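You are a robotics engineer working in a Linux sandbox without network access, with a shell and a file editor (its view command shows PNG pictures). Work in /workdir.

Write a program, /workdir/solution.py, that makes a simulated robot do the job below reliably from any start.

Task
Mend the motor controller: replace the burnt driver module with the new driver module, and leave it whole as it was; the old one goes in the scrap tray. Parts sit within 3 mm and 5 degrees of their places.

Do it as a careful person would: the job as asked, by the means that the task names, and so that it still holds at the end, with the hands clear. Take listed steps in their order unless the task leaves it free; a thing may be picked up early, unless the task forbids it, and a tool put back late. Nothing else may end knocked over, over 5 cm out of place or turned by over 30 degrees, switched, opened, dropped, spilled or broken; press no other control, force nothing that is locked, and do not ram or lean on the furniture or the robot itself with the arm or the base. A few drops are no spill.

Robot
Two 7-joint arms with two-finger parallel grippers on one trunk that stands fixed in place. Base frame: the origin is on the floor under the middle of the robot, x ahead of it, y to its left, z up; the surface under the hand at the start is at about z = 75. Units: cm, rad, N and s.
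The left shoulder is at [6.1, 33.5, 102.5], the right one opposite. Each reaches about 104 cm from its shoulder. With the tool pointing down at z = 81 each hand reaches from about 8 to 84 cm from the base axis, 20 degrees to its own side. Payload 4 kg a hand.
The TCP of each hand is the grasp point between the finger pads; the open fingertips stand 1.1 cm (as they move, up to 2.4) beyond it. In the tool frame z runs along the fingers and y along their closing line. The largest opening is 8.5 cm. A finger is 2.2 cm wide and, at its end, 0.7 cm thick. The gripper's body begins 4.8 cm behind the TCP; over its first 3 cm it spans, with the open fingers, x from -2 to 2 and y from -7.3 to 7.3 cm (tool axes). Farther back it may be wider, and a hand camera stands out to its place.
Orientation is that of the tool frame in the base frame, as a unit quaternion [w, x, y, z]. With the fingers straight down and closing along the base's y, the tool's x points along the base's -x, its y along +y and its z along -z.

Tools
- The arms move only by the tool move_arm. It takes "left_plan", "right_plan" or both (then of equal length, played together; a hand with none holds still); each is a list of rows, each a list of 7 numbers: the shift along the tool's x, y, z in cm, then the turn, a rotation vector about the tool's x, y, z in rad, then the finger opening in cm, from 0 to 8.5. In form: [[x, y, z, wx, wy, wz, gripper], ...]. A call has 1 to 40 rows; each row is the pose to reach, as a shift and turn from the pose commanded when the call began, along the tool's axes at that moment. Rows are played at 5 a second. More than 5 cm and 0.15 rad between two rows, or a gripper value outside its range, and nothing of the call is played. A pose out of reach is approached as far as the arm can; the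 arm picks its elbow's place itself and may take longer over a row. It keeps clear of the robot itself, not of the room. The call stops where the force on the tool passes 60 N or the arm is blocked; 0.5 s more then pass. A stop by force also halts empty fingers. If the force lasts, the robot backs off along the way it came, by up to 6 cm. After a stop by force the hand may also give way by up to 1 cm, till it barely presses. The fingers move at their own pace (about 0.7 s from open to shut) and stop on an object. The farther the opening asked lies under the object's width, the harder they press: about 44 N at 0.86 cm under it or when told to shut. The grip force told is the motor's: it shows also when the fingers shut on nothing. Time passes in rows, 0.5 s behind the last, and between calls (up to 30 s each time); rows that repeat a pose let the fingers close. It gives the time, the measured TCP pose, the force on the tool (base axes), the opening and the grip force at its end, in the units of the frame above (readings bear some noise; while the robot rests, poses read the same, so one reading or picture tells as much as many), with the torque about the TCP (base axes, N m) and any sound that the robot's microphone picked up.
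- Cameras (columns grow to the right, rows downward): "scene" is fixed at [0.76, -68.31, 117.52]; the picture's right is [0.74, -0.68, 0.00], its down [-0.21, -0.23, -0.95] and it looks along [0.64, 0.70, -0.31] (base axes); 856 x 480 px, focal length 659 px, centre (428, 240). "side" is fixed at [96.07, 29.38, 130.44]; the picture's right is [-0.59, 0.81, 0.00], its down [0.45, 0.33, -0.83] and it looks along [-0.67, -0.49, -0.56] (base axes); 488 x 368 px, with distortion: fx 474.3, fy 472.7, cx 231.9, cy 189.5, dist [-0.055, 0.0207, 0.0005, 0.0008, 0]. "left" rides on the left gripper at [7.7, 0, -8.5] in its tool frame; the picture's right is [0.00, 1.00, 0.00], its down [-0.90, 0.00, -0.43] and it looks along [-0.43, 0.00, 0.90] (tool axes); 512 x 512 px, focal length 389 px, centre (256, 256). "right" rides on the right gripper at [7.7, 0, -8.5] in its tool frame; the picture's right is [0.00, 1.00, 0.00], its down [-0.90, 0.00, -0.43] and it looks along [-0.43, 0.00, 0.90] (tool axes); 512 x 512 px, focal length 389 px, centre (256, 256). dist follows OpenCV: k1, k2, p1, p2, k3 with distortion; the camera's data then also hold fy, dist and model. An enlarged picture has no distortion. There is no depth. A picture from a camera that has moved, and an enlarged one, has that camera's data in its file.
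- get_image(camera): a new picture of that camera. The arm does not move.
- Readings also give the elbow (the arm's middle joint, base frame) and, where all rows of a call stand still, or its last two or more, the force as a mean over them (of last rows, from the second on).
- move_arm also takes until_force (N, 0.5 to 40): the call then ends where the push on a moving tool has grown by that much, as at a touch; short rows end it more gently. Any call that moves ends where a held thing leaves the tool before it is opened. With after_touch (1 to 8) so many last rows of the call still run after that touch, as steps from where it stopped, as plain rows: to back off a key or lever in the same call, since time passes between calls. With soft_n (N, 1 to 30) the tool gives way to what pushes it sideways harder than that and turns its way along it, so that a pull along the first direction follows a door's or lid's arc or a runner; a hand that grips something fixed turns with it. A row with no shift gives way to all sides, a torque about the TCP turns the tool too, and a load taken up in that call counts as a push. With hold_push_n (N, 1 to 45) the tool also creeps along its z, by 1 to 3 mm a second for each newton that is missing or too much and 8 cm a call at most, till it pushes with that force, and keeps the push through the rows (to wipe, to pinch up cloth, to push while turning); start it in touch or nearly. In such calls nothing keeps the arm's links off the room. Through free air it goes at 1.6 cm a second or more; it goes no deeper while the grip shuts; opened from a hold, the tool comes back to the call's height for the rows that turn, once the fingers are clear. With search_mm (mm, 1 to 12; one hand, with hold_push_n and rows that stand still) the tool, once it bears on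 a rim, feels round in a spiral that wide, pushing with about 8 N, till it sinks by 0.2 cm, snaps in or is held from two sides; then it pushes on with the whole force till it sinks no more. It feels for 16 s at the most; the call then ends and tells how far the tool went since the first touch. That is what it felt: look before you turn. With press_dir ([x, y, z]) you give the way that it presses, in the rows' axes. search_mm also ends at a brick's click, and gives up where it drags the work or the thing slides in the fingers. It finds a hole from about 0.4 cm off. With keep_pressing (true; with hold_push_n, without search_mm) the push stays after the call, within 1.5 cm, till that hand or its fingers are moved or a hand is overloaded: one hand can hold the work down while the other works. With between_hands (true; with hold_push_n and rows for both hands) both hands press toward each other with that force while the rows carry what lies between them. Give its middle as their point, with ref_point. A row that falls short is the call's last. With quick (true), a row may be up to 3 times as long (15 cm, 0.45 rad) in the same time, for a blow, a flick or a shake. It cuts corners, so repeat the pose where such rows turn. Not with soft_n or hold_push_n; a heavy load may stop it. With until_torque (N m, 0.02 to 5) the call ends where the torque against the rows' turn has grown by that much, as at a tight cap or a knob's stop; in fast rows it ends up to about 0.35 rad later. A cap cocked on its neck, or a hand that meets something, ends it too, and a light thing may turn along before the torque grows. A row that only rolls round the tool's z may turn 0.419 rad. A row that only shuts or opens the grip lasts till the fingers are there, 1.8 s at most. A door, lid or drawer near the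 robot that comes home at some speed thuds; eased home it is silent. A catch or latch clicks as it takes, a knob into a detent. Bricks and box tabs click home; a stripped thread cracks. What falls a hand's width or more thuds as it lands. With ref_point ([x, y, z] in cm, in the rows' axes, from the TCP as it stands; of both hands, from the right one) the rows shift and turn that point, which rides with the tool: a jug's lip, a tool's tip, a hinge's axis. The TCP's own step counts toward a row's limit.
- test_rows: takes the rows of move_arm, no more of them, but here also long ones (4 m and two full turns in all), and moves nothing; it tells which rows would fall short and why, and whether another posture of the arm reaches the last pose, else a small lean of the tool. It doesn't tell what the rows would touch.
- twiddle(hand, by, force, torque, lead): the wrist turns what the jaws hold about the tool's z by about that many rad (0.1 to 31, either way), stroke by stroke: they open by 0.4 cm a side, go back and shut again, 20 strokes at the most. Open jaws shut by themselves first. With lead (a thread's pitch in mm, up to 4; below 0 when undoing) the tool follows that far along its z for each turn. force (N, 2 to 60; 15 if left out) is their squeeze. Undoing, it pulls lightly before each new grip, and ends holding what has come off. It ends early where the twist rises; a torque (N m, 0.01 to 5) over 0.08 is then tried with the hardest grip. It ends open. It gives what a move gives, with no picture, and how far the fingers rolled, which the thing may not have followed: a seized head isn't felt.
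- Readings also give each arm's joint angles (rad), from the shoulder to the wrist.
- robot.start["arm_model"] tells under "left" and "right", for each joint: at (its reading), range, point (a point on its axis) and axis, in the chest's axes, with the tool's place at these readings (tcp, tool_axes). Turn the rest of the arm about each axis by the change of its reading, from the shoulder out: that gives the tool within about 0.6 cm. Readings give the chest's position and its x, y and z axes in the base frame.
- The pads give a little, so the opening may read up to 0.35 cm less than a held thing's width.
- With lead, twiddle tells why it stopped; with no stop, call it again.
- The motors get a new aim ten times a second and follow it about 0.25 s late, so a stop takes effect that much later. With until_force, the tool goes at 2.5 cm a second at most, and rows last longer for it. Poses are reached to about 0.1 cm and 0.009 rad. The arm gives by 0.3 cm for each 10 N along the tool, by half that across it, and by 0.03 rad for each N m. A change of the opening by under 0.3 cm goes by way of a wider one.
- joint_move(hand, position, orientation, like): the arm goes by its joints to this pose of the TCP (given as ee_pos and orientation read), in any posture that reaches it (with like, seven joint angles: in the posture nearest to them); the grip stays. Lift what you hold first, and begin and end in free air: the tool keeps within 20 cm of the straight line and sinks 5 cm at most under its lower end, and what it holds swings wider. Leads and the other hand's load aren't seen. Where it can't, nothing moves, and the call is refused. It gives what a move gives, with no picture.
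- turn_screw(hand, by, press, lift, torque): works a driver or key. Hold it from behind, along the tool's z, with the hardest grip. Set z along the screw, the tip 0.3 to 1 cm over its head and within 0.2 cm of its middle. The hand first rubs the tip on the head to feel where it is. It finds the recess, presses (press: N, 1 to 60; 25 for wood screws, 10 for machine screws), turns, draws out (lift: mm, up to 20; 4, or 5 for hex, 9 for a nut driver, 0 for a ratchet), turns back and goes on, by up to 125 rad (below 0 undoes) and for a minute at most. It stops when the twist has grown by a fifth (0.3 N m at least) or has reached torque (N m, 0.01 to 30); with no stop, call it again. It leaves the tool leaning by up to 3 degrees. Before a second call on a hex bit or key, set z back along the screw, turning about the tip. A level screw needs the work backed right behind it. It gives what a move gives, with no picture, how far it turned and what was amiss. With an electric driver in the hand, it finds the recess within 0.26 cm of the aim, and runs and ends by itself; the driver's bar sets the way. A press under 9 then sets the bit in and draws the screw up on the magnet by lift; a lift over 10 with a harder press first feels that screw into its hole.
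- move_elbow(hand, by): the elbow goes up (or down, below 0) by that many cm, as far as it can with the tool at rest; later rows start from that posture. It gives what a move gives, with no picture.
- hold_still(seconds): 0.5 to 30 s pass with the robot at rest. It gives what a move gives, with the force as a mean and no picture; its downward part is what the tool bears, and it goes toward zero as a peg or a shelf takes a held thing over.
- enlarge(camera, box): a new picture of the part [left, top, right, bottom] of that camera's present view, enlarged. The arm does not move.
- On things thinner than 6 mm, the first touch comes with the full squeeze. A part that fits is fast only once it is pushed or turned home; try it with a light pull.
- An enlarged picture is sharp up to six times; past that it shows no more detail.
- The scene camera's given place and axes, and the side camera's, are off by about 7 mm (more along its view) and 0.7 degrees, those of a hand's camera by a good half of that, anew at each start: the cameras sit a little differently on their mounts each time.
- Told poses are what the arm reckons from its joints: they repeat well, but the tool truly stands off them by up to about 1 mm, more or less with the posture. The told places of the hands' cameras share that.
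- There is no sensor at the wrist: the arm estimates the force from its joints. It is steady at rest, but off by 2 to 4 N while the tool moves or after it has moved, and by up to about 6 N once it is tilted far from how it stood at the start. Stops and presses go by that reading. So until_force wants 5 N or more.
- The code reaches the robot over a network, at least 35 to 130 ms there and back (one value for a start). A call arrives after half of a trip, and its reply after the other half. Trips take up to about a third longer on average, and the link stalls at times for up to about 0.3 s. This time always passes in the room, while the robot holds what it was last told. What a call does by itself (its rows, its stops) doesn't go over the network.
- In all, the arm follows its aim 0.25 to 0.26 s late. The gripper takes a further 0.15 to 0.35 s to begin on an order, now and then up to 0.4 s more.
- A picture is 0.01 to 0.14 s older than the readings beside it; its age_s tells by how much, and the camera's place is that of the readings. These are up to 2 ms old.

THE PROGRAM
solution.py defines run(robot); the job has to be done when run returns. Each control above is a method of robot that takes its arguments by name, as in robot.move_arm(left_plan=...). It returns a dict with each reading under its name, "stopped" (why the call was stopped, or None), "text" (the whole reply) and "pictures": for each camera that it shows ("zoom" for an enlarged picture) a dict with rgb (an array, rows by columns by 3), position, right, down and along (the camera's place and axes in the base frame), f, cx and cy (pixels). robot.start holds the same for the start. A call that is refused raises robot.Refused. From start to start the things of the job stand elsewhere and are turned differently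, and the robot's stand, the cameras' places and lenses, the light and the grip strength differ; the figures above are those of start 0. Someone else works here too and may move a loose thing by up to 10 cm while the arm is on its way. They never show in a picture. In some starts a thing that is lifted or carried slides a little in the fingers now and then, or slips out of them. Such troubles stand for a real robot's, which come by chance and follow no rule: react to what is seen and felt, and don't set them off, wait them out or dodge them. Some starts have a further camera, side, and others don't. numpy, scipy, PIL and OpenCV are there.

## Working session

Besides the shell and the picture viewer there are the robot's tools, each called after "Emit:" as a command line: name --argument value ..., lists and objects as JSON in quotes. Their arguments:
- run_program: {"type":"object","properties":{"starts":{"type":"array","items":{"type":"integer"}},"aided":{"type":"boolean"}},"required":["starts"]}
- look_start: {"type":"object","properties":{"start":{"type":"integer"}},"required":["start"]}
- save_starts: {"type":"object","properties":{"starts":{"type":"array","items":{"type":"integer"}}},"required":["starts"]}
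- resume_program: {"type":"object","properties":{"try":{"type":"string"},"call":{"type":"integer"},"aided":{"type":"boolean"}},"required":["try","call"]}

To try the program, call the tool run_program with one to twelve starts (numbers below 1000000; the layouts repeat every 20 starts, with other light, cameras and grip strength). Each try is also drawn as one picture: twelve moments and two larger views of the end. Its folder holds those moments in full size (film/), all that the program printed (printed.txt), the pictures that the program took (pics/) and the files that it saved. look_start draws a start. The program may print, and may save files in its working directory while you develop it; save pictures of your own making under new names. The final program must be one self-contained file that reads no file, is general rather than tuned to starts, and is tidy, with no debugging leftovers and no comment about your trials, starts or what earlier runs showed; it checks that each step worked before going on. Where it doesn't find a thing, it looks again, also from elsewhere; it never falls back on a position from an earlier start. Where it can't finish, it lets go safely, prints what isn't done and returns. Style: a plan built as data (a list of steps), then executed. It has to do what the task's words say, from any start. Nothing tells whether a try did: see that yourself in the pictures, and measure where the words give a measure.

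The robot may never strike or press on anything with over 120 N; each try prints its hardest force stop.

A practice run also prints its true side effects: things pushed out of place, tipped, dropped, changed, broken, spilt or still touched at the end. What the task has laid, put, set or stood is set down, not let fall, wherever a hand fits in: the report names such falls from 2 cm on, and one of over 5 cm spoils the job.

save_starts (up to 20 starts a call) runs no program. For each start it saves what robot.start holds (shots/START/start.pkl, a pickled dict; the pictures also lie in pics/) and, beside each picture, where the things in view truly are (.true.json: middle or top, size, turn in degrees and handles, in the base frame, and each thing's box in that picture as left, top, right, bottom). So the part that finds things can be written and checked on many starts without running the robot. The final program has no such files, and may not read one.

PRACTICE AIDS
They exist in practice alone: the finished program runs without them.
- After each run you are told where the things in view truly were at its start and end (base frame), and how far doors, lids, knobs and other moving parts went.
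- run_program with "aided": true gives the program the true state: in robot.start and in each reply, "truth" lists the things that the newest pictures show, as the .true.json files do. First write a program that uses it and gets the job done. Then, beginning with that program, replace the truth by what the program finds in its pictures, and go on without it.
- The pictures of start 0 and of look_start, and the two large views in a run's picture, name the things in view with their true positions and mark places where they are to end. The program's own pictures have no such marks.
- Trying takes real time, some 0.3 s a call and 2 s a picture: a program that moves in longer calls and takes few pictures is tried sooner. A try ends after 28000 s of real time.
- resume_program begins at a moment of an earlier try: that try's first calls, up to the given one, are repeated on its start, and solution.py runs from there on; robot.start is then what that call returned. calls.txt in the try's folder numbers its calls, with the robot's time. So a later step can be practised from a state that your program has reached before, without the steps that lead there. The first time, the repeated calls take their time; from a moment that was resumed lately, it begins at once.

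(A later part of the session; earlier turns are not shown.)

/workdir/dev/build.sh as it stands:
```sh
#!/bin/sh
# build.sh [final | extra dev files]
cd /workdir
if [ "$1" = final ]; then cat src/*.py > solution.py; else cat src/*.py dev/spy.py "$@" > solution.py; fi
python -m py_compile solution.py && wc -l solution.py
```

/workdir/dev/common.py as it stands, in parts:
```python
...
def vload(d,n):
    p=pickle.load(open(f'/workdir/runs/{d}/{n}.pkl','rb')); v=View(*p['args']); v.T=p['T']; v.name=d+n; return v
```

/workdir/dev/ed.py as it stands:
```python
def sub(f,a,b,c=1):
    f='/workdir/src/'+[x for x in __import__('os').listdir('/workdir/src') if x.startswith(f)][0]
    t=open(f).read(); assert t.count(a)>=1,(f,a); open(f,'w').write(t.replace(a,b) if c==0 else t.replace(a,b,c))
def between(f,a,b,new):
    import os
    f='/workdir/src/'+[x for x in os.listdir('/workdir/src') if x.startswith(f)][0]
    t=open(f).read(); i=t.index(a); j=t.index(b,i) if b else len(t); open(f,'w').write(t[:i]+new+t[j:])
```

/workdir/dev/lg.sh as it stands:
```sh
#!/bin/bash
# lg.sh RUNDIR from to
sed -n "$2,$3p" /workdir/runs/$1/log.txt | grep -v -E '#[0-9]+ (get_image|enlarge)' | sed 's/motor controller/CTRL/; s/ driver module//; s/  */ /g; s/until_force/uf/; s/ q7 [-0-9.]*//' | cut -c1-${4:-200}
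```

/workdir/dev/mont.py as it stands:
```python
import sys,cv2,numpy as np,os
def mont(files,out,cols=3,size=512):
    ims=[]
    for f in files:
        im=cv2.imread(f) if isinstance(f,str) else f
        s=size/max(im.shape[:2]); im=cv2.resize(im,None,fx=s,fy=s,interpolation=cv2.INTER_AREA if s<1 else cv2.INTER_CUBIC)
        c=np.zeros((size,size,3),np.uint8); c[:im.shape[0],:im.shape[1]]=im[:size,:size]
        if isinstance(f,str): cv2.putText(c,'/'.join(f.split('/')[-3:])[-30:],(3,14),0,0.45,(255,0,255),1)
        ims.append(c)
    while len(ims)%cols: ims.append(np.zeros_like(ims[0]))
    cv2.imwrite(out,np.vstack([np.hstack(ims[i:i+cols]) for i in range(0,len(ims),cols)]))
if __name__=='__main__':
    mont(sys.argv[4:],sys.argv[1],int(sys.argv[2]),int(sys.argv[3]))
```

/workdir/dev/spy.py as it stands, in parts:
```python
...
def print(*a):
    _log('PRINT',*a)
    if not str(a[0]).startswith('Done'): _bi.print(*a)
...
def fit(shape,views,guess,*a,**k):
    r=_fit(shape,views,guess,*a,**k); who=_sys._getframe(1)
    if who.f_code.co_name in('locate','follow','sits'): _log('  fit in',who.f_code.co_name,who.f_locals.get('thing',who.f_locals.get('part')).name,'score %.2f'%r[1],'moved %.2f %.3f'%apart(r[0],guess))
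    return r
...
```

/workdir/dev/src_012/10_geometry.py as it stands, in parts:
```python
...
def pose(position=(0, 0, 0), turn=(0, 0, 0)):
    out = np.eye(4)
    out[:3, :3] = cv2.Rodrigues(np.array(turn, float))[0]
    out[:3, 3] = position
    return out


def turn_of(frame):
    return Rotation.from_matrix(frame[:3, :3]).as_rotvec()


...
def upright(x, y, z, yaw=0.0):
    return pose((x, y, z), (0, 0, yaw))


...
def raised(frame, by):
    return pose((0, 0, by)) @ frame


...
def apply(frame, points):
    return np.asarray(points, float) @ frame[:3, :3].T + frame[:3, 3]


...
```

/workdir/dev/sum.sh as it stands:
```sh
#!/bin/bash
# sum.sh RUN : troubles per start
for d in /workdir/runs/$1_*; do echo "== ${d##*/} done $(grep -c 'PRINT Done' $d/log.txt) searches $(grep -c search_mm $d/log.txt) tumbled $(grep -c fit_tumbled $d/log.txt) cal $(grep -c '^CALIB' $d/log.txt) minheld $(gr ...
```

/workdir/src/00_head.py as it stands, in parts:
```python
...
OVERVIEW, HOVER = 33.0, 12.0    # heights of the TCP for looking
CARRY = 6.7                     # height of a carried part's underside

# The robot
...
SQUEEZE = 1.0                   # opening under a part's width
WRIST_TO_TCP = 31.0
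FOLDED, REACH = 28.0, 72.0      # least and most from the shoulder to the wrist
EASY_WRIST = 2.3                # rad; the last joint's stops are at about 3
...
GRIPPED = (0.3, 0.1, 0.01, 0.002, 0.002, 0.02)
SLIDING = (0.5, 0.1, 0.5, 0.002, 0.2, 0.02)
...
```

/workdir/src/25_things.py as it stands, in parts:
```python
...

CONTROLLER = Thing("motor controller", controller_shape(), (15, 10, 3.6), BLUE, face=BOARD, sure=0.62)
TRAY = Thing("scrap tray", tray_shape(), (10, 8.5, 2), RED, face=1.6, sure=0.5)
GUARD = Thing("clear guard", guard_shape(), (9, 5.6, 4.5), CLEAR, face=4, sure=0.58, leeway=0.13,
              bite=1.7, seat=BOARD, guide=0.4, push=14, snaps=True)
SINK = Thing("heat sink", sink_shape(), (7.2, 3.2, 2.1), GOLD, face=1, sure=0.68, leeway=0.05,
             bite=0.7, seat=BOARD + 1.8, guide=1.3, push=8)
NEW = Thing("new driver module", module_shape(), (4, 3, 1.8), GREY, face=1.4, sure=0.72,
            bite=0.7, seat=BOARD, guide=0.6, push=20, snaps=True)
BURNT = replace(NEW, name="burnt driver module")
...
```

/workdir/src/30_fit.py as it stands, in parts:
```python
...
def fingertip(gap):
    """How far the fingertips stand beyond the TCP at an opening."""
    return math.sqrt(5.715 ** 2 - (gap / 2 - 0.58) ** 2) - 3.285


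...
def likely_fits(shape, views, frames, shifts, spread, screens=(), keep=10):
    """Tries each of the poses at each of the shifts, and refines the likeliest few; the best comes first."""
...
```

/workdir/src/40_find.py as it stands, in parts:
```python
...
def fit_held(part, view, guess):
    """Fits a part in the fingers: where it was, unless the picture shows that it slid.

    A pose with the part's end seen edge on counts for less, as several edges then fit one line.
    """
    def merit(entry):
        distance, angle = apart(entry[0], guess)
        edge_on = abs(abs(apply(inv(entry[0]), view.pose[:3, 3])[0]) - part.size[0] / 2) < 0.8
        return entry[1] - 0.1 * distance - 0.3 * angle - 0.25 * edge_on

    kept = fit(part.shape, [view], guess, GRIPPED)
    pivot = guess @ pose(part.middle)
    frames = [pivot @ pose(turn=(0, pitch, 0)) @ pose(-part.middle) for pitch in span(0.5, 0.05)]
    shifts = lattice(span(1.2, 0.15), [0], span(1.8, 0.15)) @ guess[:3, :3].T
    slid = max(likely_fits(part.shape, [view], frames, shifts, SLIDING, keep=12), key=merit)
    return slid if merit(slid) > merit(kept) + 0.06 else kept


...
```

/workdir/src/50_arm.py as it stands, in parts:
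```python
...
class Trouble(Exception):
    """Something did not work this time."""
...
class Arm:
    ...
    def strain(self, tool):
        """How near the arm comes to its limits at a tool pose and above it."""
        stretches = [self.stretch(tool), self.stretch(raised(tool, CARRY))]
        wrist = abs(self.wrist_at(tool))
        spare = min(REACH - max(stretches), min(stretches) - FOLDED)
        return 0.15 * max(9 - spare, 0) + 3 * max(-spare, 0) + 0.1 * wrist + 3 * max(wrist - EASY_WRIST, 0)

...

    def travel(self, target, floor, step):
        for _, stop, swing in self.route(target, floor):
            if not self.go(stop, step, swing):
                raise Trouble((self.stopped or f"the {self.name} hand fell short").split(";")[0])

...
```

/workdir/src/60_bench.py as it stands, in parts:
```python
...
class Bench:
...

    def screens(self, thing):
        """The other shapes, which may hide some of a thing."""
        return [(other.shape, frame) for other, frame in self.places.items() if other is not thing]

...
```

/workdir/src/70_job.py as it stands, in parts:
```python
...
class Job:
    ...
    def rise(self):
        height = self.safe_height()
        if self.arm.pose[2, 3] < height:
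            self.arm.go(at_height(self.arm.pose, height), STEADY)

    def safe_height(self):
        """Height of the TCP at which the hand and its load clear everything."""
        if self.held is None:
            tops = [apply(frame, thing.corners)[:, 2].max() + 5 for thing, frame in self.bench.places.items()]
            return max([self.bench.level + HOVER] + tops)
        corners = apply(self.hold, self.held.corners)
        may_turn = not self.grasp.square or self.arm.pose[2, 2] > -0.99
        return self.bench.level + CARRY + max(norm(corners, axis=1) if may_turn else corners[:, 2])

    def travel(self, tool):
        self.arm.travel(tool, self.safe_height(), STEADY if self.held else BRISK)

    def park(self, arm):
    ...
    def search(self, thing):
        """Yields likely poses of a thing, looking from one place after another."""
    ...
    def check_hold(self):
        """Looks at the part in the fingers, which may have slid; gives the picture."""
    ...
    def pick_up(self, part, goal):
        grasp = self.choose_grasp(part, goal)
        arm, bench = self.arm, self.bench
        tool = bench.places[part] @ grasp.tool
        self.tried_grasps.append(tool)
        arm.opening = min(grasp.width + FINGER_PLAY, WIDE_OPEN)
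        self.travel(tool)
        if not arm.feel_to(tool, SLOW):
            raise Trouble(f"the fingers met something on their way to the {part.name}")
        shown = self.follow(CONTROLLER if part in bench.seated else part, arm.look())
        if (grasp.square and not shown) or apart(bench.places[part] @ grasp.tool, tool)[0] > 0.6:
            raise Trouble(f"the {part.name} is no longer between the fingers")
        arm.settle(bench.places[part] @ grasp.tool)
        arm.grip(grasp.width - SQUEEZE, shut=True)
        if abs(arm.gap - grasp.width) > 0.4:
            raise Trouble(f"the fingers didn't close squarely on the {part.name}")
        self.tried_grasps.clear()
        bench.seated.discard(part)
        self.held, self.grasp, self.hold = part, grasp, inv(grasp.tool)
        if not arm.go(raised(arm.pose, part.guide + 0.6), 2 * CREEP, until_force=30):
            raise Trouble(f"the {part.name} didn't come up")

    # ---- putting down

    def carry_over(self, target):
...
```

```bash
cd /workdir && grep -H "fit_held" runs/012_*/log.txt runs/02[01]_*/log.txt runs/01[78]_*/log.txt | awk '{for(i=1;i<=NF;i++) if($i=="moved"){ if($(i+1)>0.4||$(i+2)>0.06) print}}' | sed 's/runs\///; s/\/log.txt://; s/ driver module//; s/  */ /g; s/\[[^]]*y[^]]*\]//' | cut -c1-120; for d in 105 109 116; do for n in $(grep -n "PRINT Trying" runs/021_start$d/log.txt | cut -d: -f1); do echo "--- $d"; dev/lg.sh 021_start$d $((n-4)) $((n)) 220; done; done
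```

```text
012_start0 fit_held new v098 score 0.92  moved 1.16 0.512 err [-0.04 -0.3 0.69] y0.2 (t1)
012_start0 fit_held new v103 score 0.95  moved 1.05 0.420 err [-0. -0.05 -0.02] y-0.1 (t26)
012_start1 fit_held new v120 score 0.93  moved 1.68 0.508 err [ 0.09 -1.14 -0.79] y-0.5 (t1)
012_start1 fit_held new v122 score 0.98  moved 1.75 0.496 err [-0.03 0.06 0.05] y0.5 (t29)
012_start14 fit_held heat sink v051 score 0.97  moved 0.94 0.055 err [ 0.07 -0.06 0.1 ] y-0.1 (t3)
012_start16 fit_held new v160 score 1.00  moved 1.53 0.520 err [ 0.02 -1.05 -0.48] y-0.1 (t1)
020_start34 fit_held clear guard v149 score 0.60  moved 0.78 0.028 err [ 0.02 -0.09 -0.15] y-0.4 (t1)
020_start55 fit_held heat sink v049 score 0.95  moved 0.45 0.016 err [0. 0.12 0.03] y0.3 (t1)
020_start55 fit_held heat sink v119 score 0.96  moved 0.46 0.007 err [-0.07 0.06 0.07] y0.5 (t0)
021_start110 fit_held clear guard v033 score 0.73  moved 0.52 0.006 err [-0.06 -0.1 -0.04] y0.2 (t0)
021_start112 fit_held new v099 score 0.96  moved 0.48 0.034 err [-0.04 -0.01 0.02] y0.2 (t2)
021_start113 fit_held clear guard v028 score 0.68  moved 2.25 0.480 err [-0.06 -0.04 -0.06] y-0.2 (t28)
021_start116 fit_held clear guard v027 score 0.58  moved 1.78 0.024 err [-0.01 0.06 0. ] y-0.1 (t2)
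021_start118 fit_held clear guard v032 score 0.60  moved 2.06 0.300 err [-0.08 0.01 -0.06] y0.6 (t18)
017_start12 fit_held clear guard v077 score 0.44  moved 0.17 0.064 err [ 0.17 -0.05 0.15] y-59.2 (t90)
018_start19 fit_held clear guard v560 score 0.57  moved 0.44 0.059 err [ 0.02 0.02 -0.24] y0.4 (t0)
018_start22 fit_held burnt v134 score 0.74  moved 0.41 0.008 err [-0.02 -0.02 -0.02] y-0.2 (t2)
018_start22 fit_held heat sink v365 score 0.98  moved 0.68 0.004 err [ 0.01 -0.02 0.05] y-0.2 (t0)
018_start22 fit_held clear guard v425 score 0.75  moved 0.75 0.004 err [ 0.08 -0.02 -0.22] y-0.7 (t0)
018_start23 fit_held clear guard v073 score 0.73  moved 0.48 0.013 err [ 0.07 -0.04 -0.06] y-0.0 (t0)
018_start23 fit_held new v181 score 0.99  moved 0.13 0.097 err [ 0.04 -0.1 0.12] y-0.5 (t1)
018_start23 fit_held clear guard v328 score 0.82  moved 0.67 0.057 err [ 0.02 -0.09 -0.02] y-0.8 (t87)
018_start23 fit_held clear guard v385 score 0.90  moved 0.83 0.056 err [ 0.05 -0.06 -0.02] y2.4 (t93)
018_start23 fit_held clear guard v579 score 0.73  moved 1.23 0.138 err [ 0.1 -0.05 0.03] y1.6 (t98)
--- 105
 #125 test_rows every row is in reach
 grasp right 5.6 True regrasps 0.0 leans 0 0
 #126 r 23 [ 0.11 0.12 8.5 -0. 0. -0. 7.2 ] {'uf': 7.000000000000002} -> [58.47, -24.86, 80.86] F [-1.3, 0.5, 1.7] gap 7.25 t 201.1 stopped in row 19 (right hand): the force on the tool changed by as much as was asked; t
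 * clear guard [63.9, -19.8, 77.2] -97.0 0
PRINT Trying again: the fingers met something on their way to the clear guard.
--- 109
 #182 r 22 [ 0.15 -0.01 8.2 -0. 0. 0. 7.2 ] {'uf': 7.0000000000000036} -> [51.44, -24.82, 78.72] F [-0.8, -1.3, -0.1] gap 7.18 t 300.5 
 * clear guard [55.9, -31.1, 77.2] -87.0 0
 fit_flat clear guard ['v183'] score 0.26 [49.62 -26.54 75.04 y-100.0 t0.0] moved 2.44 0.172 err [-6.28 4.56 0.09] y-13.0 (t0)
PRINT Trying again: the clear guard is no longer between the fingers.
--- 116
 #82 r 24 [-0.02 0.1 9.01 -0. 0. 0. 4.6 ] {'uf': 7.0} -> [64.22, -24.6, 78.06] F [1.1, -0.7, 1.1] gap 4.65 t 129.8 
 * new [69.1, -29.9, 75.9] 102.0 0
 fit_flat new ['v083'] score 0.44 [65.31 -23.59 75.01 y90.3 t0.0] moved 1.44 0.221 err [-3.79 6.31 0.01] y-11.7 (t0)
PRINT Trying again: the new is no longer between the fingers.
--- 116
 fit_flat heat sink ['v130'] score 0.94 [61.06 -34.99 75.02 y-89.1 t0.0] moved 0.02 0.001 err [0.06 0.01 0.07] y-0.1 (t0)
 #131 r 3 [0. 0. 0. 0. 0. 0. 2.2] -> [61.04, -34.95, 78.06] F [1.3, 0.6, -0.6] gap 3.19 t 214.3 
 #132 r 9 [-0. 0. -1.9 0. -0. 0. 2.2] {'uf': 30} -> [61.09, -34.97, 80.02] F [-2.2, 1.8, 0.0] gap 2.2 t 216.9 stopped in row 9 (right hand): the held thing left the tool; the commanded pose is now the measured one
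 * heat sink [61.0, -35.1, 76.0] -91.0 0
PRINT Trying again: the heat sink didn't come up.
```

```bash
cd /workdir && cat > /tmp/e.py <<'E'
exec(open('dev/ed.py').read())
sub('25','(15, 10, 3.6)','(15, 10, 5)')
sub('00','''CARRY = 6.7                     # height of a carried part's underside
''','''LIFT = 6.7                      # about how far a part is lifted
HEADROOM = 0.5                  # under a carried part that has slid down
''')
sub('00','''WRIST_TO_TCP = 31.0
''','''SLIDE = 2.1                     # how far a part may slide in the fingers
WRIST_TO_TCP = 31.0
''')
sub('50','raised(tool, CARRY)','raised(tool, LIFT)')
between('70','    def safe_height(','    def travel(','''    def safe_height(self):
        """Height of the TCP at which the hand clears everything, as does its load even if that slides."""
        top = self.bench.top(self.held)
        if self.held is None:
            return max(self.bench.level + HOVER, top + 5)
        corners = apply(self.hold, self.held.corners)
        may_turn = not self.grasp.square or self.arm.pose[2, 2] > -0.99
        hang = max(norm(corners, axis=1) if may_turn else corners[:, 2])
        overlap = fingertip(self.grasp.width) - corners[:, 2].min()
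        return top + HEADROOM + np.clip(overlap, 1, SLIDE) + hang

''')
sub('60','''    def screens(self''','''    def top(self, part):
        """Height of the highest known thing other than the part."""
        return max((apply(frame, thing.corners)[:, 2].max()
                    for thing, frame in self.places.items() if thing is not part), default=self.level)

    def screens(self''')
sub('70','''            raise Trouble(f"the {part.name} didn't come up")
''','''            raise Trouble(f"the {part.name} didn't come up")
        self.rise()
        self.check_hold()
''')
E
python /tmp/e.py; grep -n CARRY src/*.py; dev/build.sh
```

```text
1527 solution.py
```

Emit:
run_program --starts '[113,118,116,27,120,121]' --aided true

```text
start 113: the program ran to its end; ended at 276 s after 184 calls; force stops 0; side effects: none; picture: runs/022_start113/film.png
truly, at the start (base frame, cm): heat sink middle [46.5, 8.5, 79.7], turned -90.0 degrees; new driver module middle [32.9, 0.2, 75.9], turned -108.0 degrees; clear guard middle [46.5, 8.5, 79.1], turned -90.0 degrees; burnt driver module middle [46.5, 8.5, 77.8], turned -90.0 degrees; scrap top [44.5, 26.7, 75.4], turned -91.0 degrees; scrap tray middle [44.5, 26.7, 76.0], turned -91.0 degrees; module pad middle [47.0, -5.0, 75.3], turned -90.0 degrees; motor controller middle [46.5, 8.5, 77.5], turned -90.0 degrees; magnifying glass middle [67.0, 30.0, 75.9], turned -160.0 degrees
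truly, at the end (base frame, cm): heat sink middle [46.6, 8.5, 79.7], turned -90.0 degrees; new driver module middle [46.5, 8.5, 77.8], turned -91.0 degrees; clear guard middle [46.5, 8.5, 79.1], turned -90.0 degrees; burnt driver module middle [44.7, 26.4, 76.3], turned -94.0 degrees; scrap top [44.5, 26.7, 75.4], turned -91.0 degrees; scrap tray middle [44.5, 26.7, 76.0], turned -91.0 degrees; solder wire dispenser middle [58.5, -32.8, 75.8], turned 2.0 degrees; debug plug middle [61.0, 57.0, 76.2], turned -90.0 degrees; magnifying glass middle [67.0, 30.0, 75.9], turned -160.0 degrees; black needle probe middle [60.9, 63.6, 78.3], turned -90.0 degrees; sensor board middle [67.0, -33.0, 75.6], turned -96.0 degrees; motor controller middle [46.5, 8.5, 77.5], turned -90.0 degrees; yellow needle probe middle [60.9, 67.2, 78.3], turned -90.0 degrees; green needle probe middle [65.1, 63.6, 78.3], turned -90.0 degrees; knurled nut middle [67.0, 57.0, 75.7], turned -90.0 degrees
truly, parts that move: extractor rotor turns from 0 (shut) to 360 (open) degrees: 0 at the start, 0 to 0 on the way, 0 at the end

start 118: the program ran to its end; ended at 331 s after 195 calls; force stops 0; side effects: none; picture: runs/022_start118/film.png
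truly, at the start (base frame, cm): heat sink middle [46.5, 8.5, 79.7], turned -90.0 degrees; new driver module middle [60.9, 13.0, 75.9], turned 29.0 degrees; clear guard middle [46.5, 8.5, 79.1], turned -90.0 degrees; burnt driver module middle [46.5, 8.5, 77.8], turned -90.0 degrees; scrap top [46.9, 26.4, 75.4], turned -85.0 degrees; module pad middle [47.0, -5.0, 75.3], turned -90.0 degrees; motor controller middle [46.5, 8.5, 77.5], turned -90.0 degrees; scrap tray middle [46.9, 26.4, 76.0], turned -85.0 degrees; debug plug middle [61.0, 57.0, 76.2], turned -90.0 degrees; magnifying glass middle [67.0, 30.0, 75.9], turned -160.0 degrees; black needle probe middle [60.9, 63.6, 78.3], turned -90.0 degrees; cross screwdriver middle [69.0, -1.5, 76.5], turned -175.0 degrees; green needle probe middle [65.1, 63.6, 78.3], turned -90.0 degrees; controller board middle [67.0, -20.0, 75.8], turned -83.0 degrees; knurled nut middle [67.0, 57.0, 75.7], turned -90.0 degrees; yellow needle probe middle [60.9, 67.2, 78.3], turned -90.0 degrees
truly, at the end (base frame, cm): heat sink middle [46.4, 8.5, 79.7], turned -90.0 degrees; new driver module middle [46.4, 8.5, 77.8], turned -90.0 degrees; clear guard middle [46.4, 8.5, 79.1], turned -90.0 degrees; burnt driver module middle [46.9, 26.1, 76.3], turned -90.0 degrees; scrap top [46.9, 26.4, 75.4], turned -85.0 degrees; scrap tray middle [46.9, 26.4, 76.0], turned -85.0 degrees; solder wire dispenser middle [58.5, -32.8, 75.8], turned 2.0 degrees; debug plug middle [61.0, 57.0, 76.2], turned -90.0 degrees; magnifying glass middle [67.0, 30.0, 75.9], turned -160.0 degrees; black needle probe middle [60.9, 63.6, 78.3], turned -90.0 degrees; sensor board middle [67.0, -33.0, 75.6], turned -96.0 degrees; motor controller middle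 [46.4, 8.5, 77.5], turned -90.0 degrees; yellow needle probe middle [60.9, 67.2, 78.3], turned -90.0 degrees; green needle probe middle [65.1, 63.6, 78.3], turned -90.0 degrees; knurled nut middle [67.0, 57.0, 75.7], turned -90.0 degrees
Trying again: the heat sink is no longer between the fingers.

start 116: the program ran to its end; ended at 284 s after 179 calls; force stops 0; side effects: none; picture: runs/022_start116/film.png
truly, at the start (base frame, cm): heat sink middle [56.5, -11.5, 79.7], turned -90.0 degrees; new driver module middle [64.3, -24.7, 75.9], turned 103.0 degrees; clear guard middle [56.5, -11.5, 79.1], turned -90.0 degrees; burnt driver module middle [56.5, -11.5, 77.8], turned -90.0 degrees; scrap top [53.9, 4.8, 75.4], turned -111.0 degrees; scrap tray middle [53.9, 4.8, 76.0], turned -111.0 degrees; module pad middle [57.0, -25.0, 75.3], turned -90.0 degrees; motor controller middle [56.5, -11.5, 77.5], turned -90.0 degrees; magnifying glass middle [77.0, 10.0, 75.9], turned -160.0 degrees
truly, at the end (base frame, cm): heat sink middle [56.5, -11.5, 79.7], turned -89.0 degrees; new driver module middle [56.5, -11.5, 77.8], turned -90.0 degrees; clear guard middle [56.5, -11.5, 79.1], turned -90.0 degrees; burnt driver module middle [54.1, 5.1, 76.3], turned -90.0 degrees; scrap top [53.9, 4.8, 75.4], turned -111.0 degrees; module pad middle [57.0, -25.0, 75.3], turned -90.0 degrees; motor controller middle [56.5, -11.5, 77.5], turned -90.0 degrees
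truly, parts that move: extractor rotor turns from 0 (shut) to 360 (open) degrees: 0 at the start, 0 to 0 on the way, 0 at the end
Trying again: the new driver module is no longer between the fingers.

start 27: the program ran to its end; ended at 251 s after 164 calls; force stops 0; side effects: none; picture: runs/022_start27/film.png
truly, at the start (base frame, cm): heat sink middle [51.5, -11.5, 79.7], turned -90.0 degrees; new driver module middle [69.8, -15.2, 75.9], turned -8.0 degrees; clear guard middle [51.5, -11.5, 79.1], turned -90.0 degrees; burnt driver module middle [51.5, -11.5, 77.8], turned -90.0 degrees; scrap top [46.8, 3.5, 75.4], turned -83.0 degrees; scrap tray middle [46.8, 3.5, 76.0], turned -83.0 degrees; module pad middle [52.0, -25.0, 75.3], turned -90.0 degrees; motor controller middle [51.5, -11.5, 77.5], turned -90.0 degrees; magnifying glass middle [72.0, 10.0, 75.9], turned -160.0 degrees; controller board middle [72.0, -40.0, 75.8], turned -83.0 degrees; debug plug middle [66.0, 37.0, 76.2], turned -90.0 degrees; cross screwdriver middle [74.0, -21.5, 76.5], turned -175.0 degrees
truly, at the end (base frame, cm): heat sink middle [51.4, -11.5, 79.7], turned -90.0 degrees; new driver module middle [51.4, -11.5, 77.8], turned -90.0 degrees; clear guard middle [51.4, -11.6, 79.1], turned -90.0 degrees; burnt driver module middle [46.8, 4.0, 76.3], turned -90.0 degrees; scrap top [46.8, 3.5, 75.4], turned -83.0 degrees; module pad middle [52.0, -25.0, 75.3], turned -90.0 degrees; black needle probe middle [65.9, 43.6, 78.3], turned -90.0 degrees; yellow needle probe middle [65.9, 47.2, 78.3], turned -90.0 degrees; debug plug middle [66.0, 37.0, 76.2], turned -90.0 degrees; solder wire dispenser middle [63.5, -52.8, 75.8], turned 2.0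 degrees; probe holder middle [68.0, 49.0, 76.9], turned -90.0 degrees; motor controller middle [51.4, -11.6, 77.5], turned -90.0 degrees; knurled nut middle [72.0, 37.0, 75.7], turned -90.0 degrees

start 120: the program ran to its end; ended at 238 s after 156 calls; force stops 0; side effects: none; picture: runs/022_start120/film.png
truly, at the start (base frame, cm): heat sink middle [51.5, -6.5, 79.7], turned -90.0 degrees; new driver module middle [59.9, -29.6, 75.9], turned -176.0 degrees; clear guard middle [51.5, -6.5, 79.1], turned -90.0 degrees; burnt driver module middle [51.5, -6.5, 77.8], turned -90.0 degrees; scrap top [47.1, 7.9, 75.4], turned -101.0 degrees; scrap tray middle [47.1, 7.9, 76.0], turned -101.0 degrees; magnifying glass middle [72.0, 15.0, 75.9], turned -160.0 degrees; module pad middle [52.0, -20.0, 75.3], turned -90.0 degrees; motor controller middle [51.5, -6.5, 77.5], turned -90.0 degrees; controller board middle [72.0, -35.0, 75.8], turned -83.0 degrees; solder wire dispenser middle [63.5, -47.8, 75.8], turned 2.0 degrees; debug plug middle [66.0, 42.0, 76.2], turned -90.0 degrees; cross screwdriver middle [74.0, -16.5, 76.5], turned -175.0 degrees; knurled nut middle [72.0, 42.0, 75.7], turned -90.0 degrees; black needle probe middle [65.9, 48.6, 78.3], turned -90.0 degrees; sensor board middle [72.0, -48.0, 75.6], turned -96.0 degrees
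truly, at the end (base frame, cm): heat sink middle [51.5, -6.6, 79.7], turned -90.0 degrees; new driver module middle [51.5, -6.6, 77.8], turned -91.0 degrees; clear guard middle [51.5, -6.6, 79.1], turned -90.0 degrees; burnt driver module middle [47.0, 7.9, 76.3], turned -89.0 degrees; scrap top [47.1, 8.0, 75.4], turned -101.0 degrees; module pad middle [52.0, -20.0, 75.3], turned -90.0 degrees; black needle probe middle [65.9, 48.6, 78.3], turned -90.0 degrees; yellow needle probe middle [65.9, 52.2, 78.3], turned -90.0 degrees; debug plug middle [66.0, 42.0, 76.2], turned -90.0 degrees; solder wire dispenser middle [63.5, -47.8, 75.8], turned 2.0 degrees; red needle probe middle [65.9, 55.8, 78.3], turned -90.0 degrees; green needle probe middle [70.1, 48.6, 78.3], turned -90.0 degrees; white needle probe middle [65.9, 59.4, 78.3], turned -90.0 degrees; yellow needle probe middle [70.1, 52.2, 78.3], turned -90.0 degrees; probe holder middle [68.0, 54.0, 76.9], turned -90.0 degrees; red needle probe middle [70.1, 55.8, 78.3], turned -90.0 degrees

start 121: the program ran to its end; ended at 274 s after 177 calls; force stops 0; side effects: none; picture: runs/022_start121/film.png
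truly, at the start (base frame, cm): heat sink middle [51.5, -1.5, 79.7], turned -90.0 degrees; new driver module middle [59.4, -13.6, 75.9], turned -51.0 degrees; clear guard middle [51.5, -1.5, 79.1], turned -90.0 degrees; burnt driver module middle [51.5, -1.5, 77.8], turned -90.0 degrees; scrap top [49.4, 17.7, 75.4], turned -82.0 degrees; module pad middle [52.0, -15.0, 75.3], turned -90.0 degrees; scrap tray middle [49.4, 17.7, 76.0], turned -82.0 degrees; motor controller middle [51.5, -1.5, 77.5], turned -90.0 degrees; controller board middle [72.0, -30.0, 75.8], turned -83.0 degrees; cross screwdriver middle [74.0, -11.5, 76.5], turned -175.0 degrees; solder wire dispenser middle [63.5, -42.8, 75.8], turned 2.0 degrees; magnifying glass middle [72.0, 20.0, 75.9], turned -160.0 degrees; antistatic brush middle [82.2, -19.0, 75.6], turned -172.0 degrees; sensor board middle [72.0, -43.0, 75.6], turned -96.0 degrees
truly, at the end (base frame, cm): heat sink middle [51.3, -1.4, 79.7], turned -89.0 degrees; new driver module middle [51.4, -1.5, 77.8], turned -91.0 degrees; clear guard middle [51.4, -1.5, 79.1], turned -90.0 degrees; burnt driver module middle [49.5, 17.3, 76.3], turned -90.0 degrees; scrap top [49.4, 17.7, 75.4], turned -82.0 degrees; scrap tray middle [49.4, 17.7, 76.0], turned -82.0 degrees; solder wire dispenser middle [63.5, -42.8, 75.8], turned 2.0 degrees; black needle probe middle [65.9, 53.6, 78.3], turned -90.0 degrees; debug plug middle [66.0, 47.0, 76.2], turned -90.0 degrees; module pad middle [52.0, -15.0, 75.3], turned -90.0 degrees; yellow needle probe middle [65.9, 57.2, 78.3], turned -90.0 degrees; red needle probe middle [65.9, 60.8, 78.3], turned -90.0 degrees; green needle probe middle [70.1, 53.6, 78.3], turned -90.0 degrees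; yellow needle probe middle [70.1, 57.2, 78.3], turned -90.0 degrees
```

```bash
cd /workdir && dev/sum.sh 022; python - <<'E'
import re,glob,numpy as np
rows=[]
for f in glob.glob('/workdir/runs/02[0-2]_*/log.txt'):
    for l in open(f):
        m=re.search(r'fit_held (.*) (v\d+) score (\S+) .* t(\S+)\] moved (\S+) (\S+) err \[(.*)\] y(\S+) \(t(\d+)',l)
        if m:
            e=np.array(m[7].split(),float); rows.append((max(abs(e)),f.split('/')[-2],m[1],m[2],float(m[3]),e,float(m[8]),float(m[4]),int(m[9]),m[5],m[6]))
rows.sort(key=lambda r:-r[0]); print(len(rows))
for r in rows[:10]: print(*r)
print('low'); 
for r in sorted(rows,key=lambda r:r[4])[:8]: print(*r)
print('yaw')
for r in sorted(rows,key=lambda r:-abs(r[6]))[:5]: print(*r)
E
```

```text
== 022_start113 done 6 searches 1 tumbled 0 cal 2 minheld 0.65
== 022_start116 done 6 searches 1 tumbled 1 cal 1 minheld 0.66
173:PRINT Trying again: the new driver module is no longer between the fingers.
== 022_start118 done 6 searches 1 tumbled 1 cal 2 minheld 0.59
250:PRINT Trying again: the heat sink is no longer between the fingers.
== 022_start120 done 6 searches 1 tumbled 0 cal 1 minheld 0.62
== 022_start121 done 6 searches 1 tumbled 0 cal 2 minheld 0.66
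== 022_start27 done 6 searches 1 tumbled 0 cal 1 minheld 0.68
377
0.69 020_start34 clear guard v144 0.45 [-0.05 -0.04  0.69] -1.9 0.2 0 0.05 0.028
0.24 021_start111 new driver module v098 0.98 [-0.24  0.04  0.11] 0.5 0.3 1 0.05 0.006
0.24 020_start44 heat sink v120 0.9 [ 0.1  -0.01  0.24] 0.0 0.3 1 0.12 0.001
0.23 021_start105 new driver module v095 0.95 [-0.01  0.23 -0.08] -0.1 0.1 0 0.00 0.001
0.23 021_start111 clear guard v030 0.79 [-0.23  0.04 -0.02] 0.5 0.6 0 0.09 0.006
0.21 021_start105 new driver module v089 0.96 [-0.03  0.21  0.01] 0.6 0.1 0 0.05 0.002
0.21 021_start111 new driver module v105 0.93 [-0.21 -0.02  0.1 ] 0.3 0.1 1 0.00 0.004
0.21 020_start44 heat sink v122 0.93 [0.12 0.03 0.21] -0.0 0.2 0 0.01 0.001
0.2 021_start111 heat sink v121 0.94 [-0.2   0.01  0.07] 0.1 0.1 0 0.02 0.003
0.2 020_start48 heat sink v123 0.9 [-0.07 -0.2  -0.01] -0.1 0.1 1 0.01 0.001
low
0.69 020_start34 clear guard v144 0.45 [-0.05 -0.04  0.69] -1.9 0.2 0 0.05 0.028
0.11 021_start117 clear guard v142 0.57 [-0.    0.03 -0.11] 0.1 0.2 0 0.09 0.005
0.09 020_start48 clear guard v147 0.58 [-0.04 -0.09 -0.  ] -0.2 0.1 0 0.01 0.004
0.07 021_start116 clear guard v029 0.58 [0.03 0.07 0.04] 0.0 0.5 2 0.01 0.003
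0.06 021_start116 clear guard v027 0.58 [-0.01  0.06  0.  ] -0.1 1.5 2 1.78 0.024
0.04 021_start101 clear guard v152 0.58 [ 0.03  0.03 -0.04] 0.4 2.2 1 0.39 0.033
0.12 020_start44 clear guard v141 0.59 [ 0.12 -0.03  0.06] 0.3 0.4 0 0.03 0.004
0.1 022_start118 clear guard v031 0.59 [-0.05  0.02 -0.1 ] 0.4 0.3 0 0.03 0.004
yaw
0.69 020_start34 clear guard v144 0.45 [-0.05 -0.04  0.69] -1.9 0.2 0 0.05 0.028
0.1 020_start27 burnt driver module v101 0.91 [-0.06 -0.1   0.06] -1.0 0.5 1 0.09 0.010
0.18 021_start111 clear guard v144 0.68 [-0.18 -0.02 -0.01] 0.8 0.1 0 0.04 0.002
0.17 021_start111 clear guard v146 0.66 [-0.17  0.03 -0.04] 0.8 0.2 0 0.03 0.009
0.09 020_start43 clear guard v175 0.62 [0.09 0.05 0.05] -0.8 0.4 0 0.12 0.007
```

```bash
cd /workdir && cat dev/held2.py | head -50; dev/lg.sh 020_start34 $(grep -n "v144" runs/020_start34/log.txt | head -1 | cut -d: -f1 | awk '{print $1-8, $1+8}')
```

```text
exec(open('/workdir/dev/common.py').read())
import re
P={p.name:p for p in (GUARD,SINK,NEW,BURNT)}
rng=np.random.default_rng(0); res={}
for d in sorted(glob.glob('/workdir/runs/01[12]_*')):
    d=d.split('/')[-1]
    for m in re.finditer(r"fit_held (.*?) (v\d+) score",open(f'/workdir/runs/{d}/log.txt').read()):
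        p=P[m[1]]; v=vload(d,m[2]); t=v.T[p.name]
        if t['tilt']>2 or v.tool[2,2]>-.99: continue
        T=upright(*t['centre'],np.radians(t['yaw']))@pose(-p.middle)
        T=fit(p.shape,[v],T,GRIPPED)[0]
        for kind,(dx,dz,a) in dict(none=(0,0,0),small=(rng.uniform(-.3,.3),rng.uniform(.2,.5),rng.uniform(-.08,.08)),big=(rng.uniform(-.6,.6),rng.uniform(.3,1),rng.uniform(-.35,.35))).items():
            G=T@pose(p.middle)@pose((dx,0,dz),(0,a,0))@pose(-p.middle)
            f,s=fit_held(p,v,G); E=inv(T)@f
            res.setdefault((p.name,kind),[]).append([abs(E[0,3]),abs(E[2,3]),abs(turn_of(E)[1])])
            if kind=='none' and apart(f,T)[0]>.15: print('FALSE',v.name,p.name,s,apart(f,T))
for k,r in res.items():
    r=np.array(r); print(k,len(r),'median',np.median(r,0),'p90',np.percentile(r,90,0),'max',r.max(0))
 #141 r 8 [ 3.02 -12.96 0.02 0. -0. -0. 4.6 ] -> [46.46, -11.62, 85.5] F [0.5, -1.8, -1.2] gap 5.59 t 217.8 
 * clear guard [46.5, -11.5, 84.0] -90.0 0
 fit_held clear guard v142 score 0.61 [46.45 -11.58 81.83 y-90.3 t0.2] moved 0.07 0.004 err [-0.04 -0.08 0.08] y-0.3 (t0)
 fit_flat CTRL ['v142'] score 0.93 [46.42 -11.63 75.07 y-90.0 t0.1] moved 0.02 0.001 err [-0.08 -0.13 0.07] y0.0 (t0)
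 #143 r 9 [-0.05 -0.03 3.06 -0. -0. -0.01 4.6 ] {'uf': 7.000000795770171} -> [46.39, -11.68, 82.41] F [0.1, -2.2, -1.0] gap 5.59 t 220.8 
 * clear guard [46.4, -11.6, 80.3] -90.0 0
 fit_held clear guard v144 score 0.45 [46.35 -11.63 78.74 y-91.9 t0.2] moved 0.05 0.028 err [-0.05 -0.04 0.69] y-1.9 (t0)
 fit_flat CTRL ['v144'] score 0.95 [46.44 -11.65 75.09 y-90.0 t0.1] moved 0.03 0.001 err [-0.06 -0.15 0.09] y0.0 (t0)
 #145 r 5 [-0. 0.08 0.96 -0. -0. -0.03 4.6 ] {'uf': 7.000003315168726} -> [46.54, -11.68, 81.56] F [-0.3, -1.5, 3.2] gap 5.59 t 223.0 
 * clear guard [46.6, -11.6, 79.5] -88.0 1
 #146 r 2 [-0.04 -0.05 0.08 0.01 0. 0. 4.6 ] {'uf': 7.000003315168726} -> [46.53, -11.69, 81.56] F [1.5, -1.8, 4.3] gap 5.59 t 223.9 
 #147 r 2 [-0.03 -0.03 0.08 0.01 -0. 0. 4.6 ] {'uf': 7.000003315168726} -> [46.54, -11.67, 81.57] F [0.8, -2.0, 3.7] gap 5.59 t 224.9 
 #148 r 21 [ 0.01 0. 2.39 0. 0. -0. 4.6 ] {'uf': 7.0000280003360045} -> [46.49, -11.72, 81.56] F [0.4, -2.0, -0.1] gap 5.59 t 226.2 stopped in row 4 (right hand): the force on the tool changed by as m
 fit_held clear guard v149 score 0.60 [46.52 -11.69 77.10 y-88.4 t0.1] moved 0.78 0.028 err [ 0.02 -0.09 -0.15] y-0.4 (t1)
```

```bash
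cd /workdir && cat > dev/held3.py <<'E'
exec(open('/workdir/dev/common.py').read())
import re
from multiprocessing import Pool
cv2.setNumThreads(1)
P={p.name:p for p in (GUARD,SINK,NEW,BURNT)}
def one(a):
    i,d,name,vn=a; rng=np.random.default_rng(i)
    p=P[name]; v=vload(d,vn); t=v.T[p.name]; out=[]
    if t['tilt']>2 or v.tool[2,2]>-.99: return out
    T=upright(*t['centre'],np.radians(t['yaw']))@pose(-p.middle)
    T=fit(p.shape,[v],T,GRIPPED)[0]
    k=1.9 if p is GUARD else 1
    for kind,(dx,dz,a) in dict(none=(0,0,0),slide=(rng.uniform(-.1,.1),rng.uniform(.3,k),rng.uniform(-.05,.05))).items():
        G=T@pose(p.middle)@pose((dx,0,dz),(0,a,0))@pose(-p.middle)
        f,s=fit_held(p,v,G); E=inv(T)@f
        out.append((p.name[-6:],kind,v.name,s,[abs(E[0,3]),abs(E[2,3]),abs(turn_of(E)[1]),abs(turn_of(E)[2])]))
    return out
jobs=[]
for d in sorted(glob.glob('/workdir/runs/02[02]_*')):
    d=d.split('/')[-1]
    for m in re.finditer(r"fit_held (.*?) (v\d+) score",open(f'/workdir/runs/{d}/log.txt').read()): jobs.append((len(jobs),d,m[1],m[2]))
res={}
with Pool(2) as pl:
    for o in pl.map(one,jobs):
        for n,k,vn,s,e in o:
            res.setdefault((n,k),[]).append(e)
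            if max(e[:2])>0.3: print('BAD',n,k,vn,round(s,2),np.array(e))
for k,r in res.items():
    r=np.array(r); print(k,len(r),'median',np.median(r,0),'p90',np.percentile(r,90,0),'max',r.max(0))
E
export OMP_NUM_THREADS=1; time python dev/held3.py
cat > /tmp/e.py <<'E'
exec(open('dev/ed.py').read())
sub('40','''    slid = max(likely_fits(part.shape, [view], frames, shifts, SLIDING, keep=12), key=merit)
''','''    sunk = [fit(part.shape, [view], raised(guess, -by), SLIDING) for by in np.arange(0.3, SLIDE, 0.3)]
    slid = max(sunk + likely_fits(part.shape, [view], frames, shifts, SLIDING, keep=12), key=merit)
''')
E
python /tmp/e.py; python dev/held3.py
```

```text
BAD module slide 020_start27v129 0.72 [0.229 0.639 0.212 0.001]
BAD module slide 020_start27v134 0.73 [0.106 0.61  0.212 0.001]
BAD  guard slide 020_start34v144 0.52 [0.505 0.007 0.01  0.   ]
BAD module slide 020_start42v113 0.75 [0.049 0.33  0.086 0.003]
BAD module slide 020_start42v115 0.74 [0.238 0.479 0.308 0.003]
BAD module slide 020_start44v097 0.68 [0.202 0.883 0.038 0.001]
BAD t sink none 020_start44v120 0.81 [0.057 0.324 0.034 0.001]
BAD t sink slide 020_start44v120 0.92 [0.094 0.33  0.01  0.001]
BAD  guard slide 020_start44v143 0.5 [0.089 1.138 0.041 0.005]
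BAD module slide 020_start46v125 0.69 [0.206 0.506 0.024 0.006]
BAD  guard slide 020_start46v169 0.46 [0.012 1.175 0.028 0.004]
BAD module slide 022_start113v127 0.72 [0.244 0.651 0.013 0.006]
BAD module slide 022_start118v121 0.69 [0.459 0.163 0.034 0.008]
BAD module slide 022_start121v121 0.77 [0.292 0.435 0.194 0.   ]
BAD module slide 022_start121v126 0.75 [0.088 0.35  0.104 0.004]
BAD module slide 022_start27v103 0.75 [0.253 0.781 0.029 0.002]
BAD module slide 022_start27v108 0.73 [0.269 0.788 0.035 0.004]
(' guard', 'none') 67 median [0.003 0.008 0.001 0.001] p90 [0.021 0.089 0.01  0.002] max [0.04  0.169 0.018 0.009]
(' guard', 'slide') 67 median [0.009 0.03  0.004 0.002] p90 [0.051 0.145 0.02  0.006] max [0.505 1.175 0.041 0.014]
('t sink', 'none') 68 median [0.004 0.007 0.001 0.   ] p90 [0.041 0.104 0.006 0.001] max [0.079 0.324 0.034 0.004]
('t sink', 'slide') 68 median [0.024 0.052 0.003 0.001] p90 [0.049 0.121 0.009 0.002] max [0.094 0.33  0.042 0.005]
('module', 'none') 78 median [0.002 0.004 0.001 0.001] p90 [0.053 0.086 0.021 0.004] max [0.145 0.158 0.056 0.009]
('module', 'slide') 78 median [0.039 0.064 0.012 0.002] p90 [0.203 0.448 0.066 0.005] max [0.459 0.883 0.308 0.008]
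BAD  guard slide 020_start46v169 0.56 [0.045 0.973 0.019 0.003]
(' guard', 'none') 67 median [0.004 0.01  0.001 0.001] p90 [0.026 0.184 0.011 0.004] max [0.054 0.246 0.022 0.011]
(' guard', 'slide') 67 median [0.009 0.032 0.004 0.002] p90 [0.034 0.161 0.013 0.008] max [0.059 0.973 0.026 0.015]
('t sink', 'none') 68 median [0.004 0.007 0.001 0.   ] p90 [0.044 0.109 0.006 0.001] max [0.079 0.257 0.015 0.004]
('t sink', 'slide') 68 median [0.024 0.052 0.003 0.001] p90 [0.047 0.121 0.009 0.002] max [0.076 0.245 0.043 0.005]
('module', 'none') 78 median [0.002 0.004 0.001 0.001] p90 [0.053 0.083 0.02  0.004] max [0.145 0.158 0.051 0.009]
('module', 'slide') 78 median [0.031 0.04  0.006 0.001] p90 [0.07  0.097 0.036 0.004] max [0.143 0.206 0.065 0.007]
real	0m48.794s
user	1m27.378s
sys	0m4.206s
```

```bash
cd /workdir && dev/build.sh final && cp -r src dev/src_023 && grep -n -i -E "truth|pickle|open\(|debug|DEV" solution.py
```

```text
1454 solution.py
```

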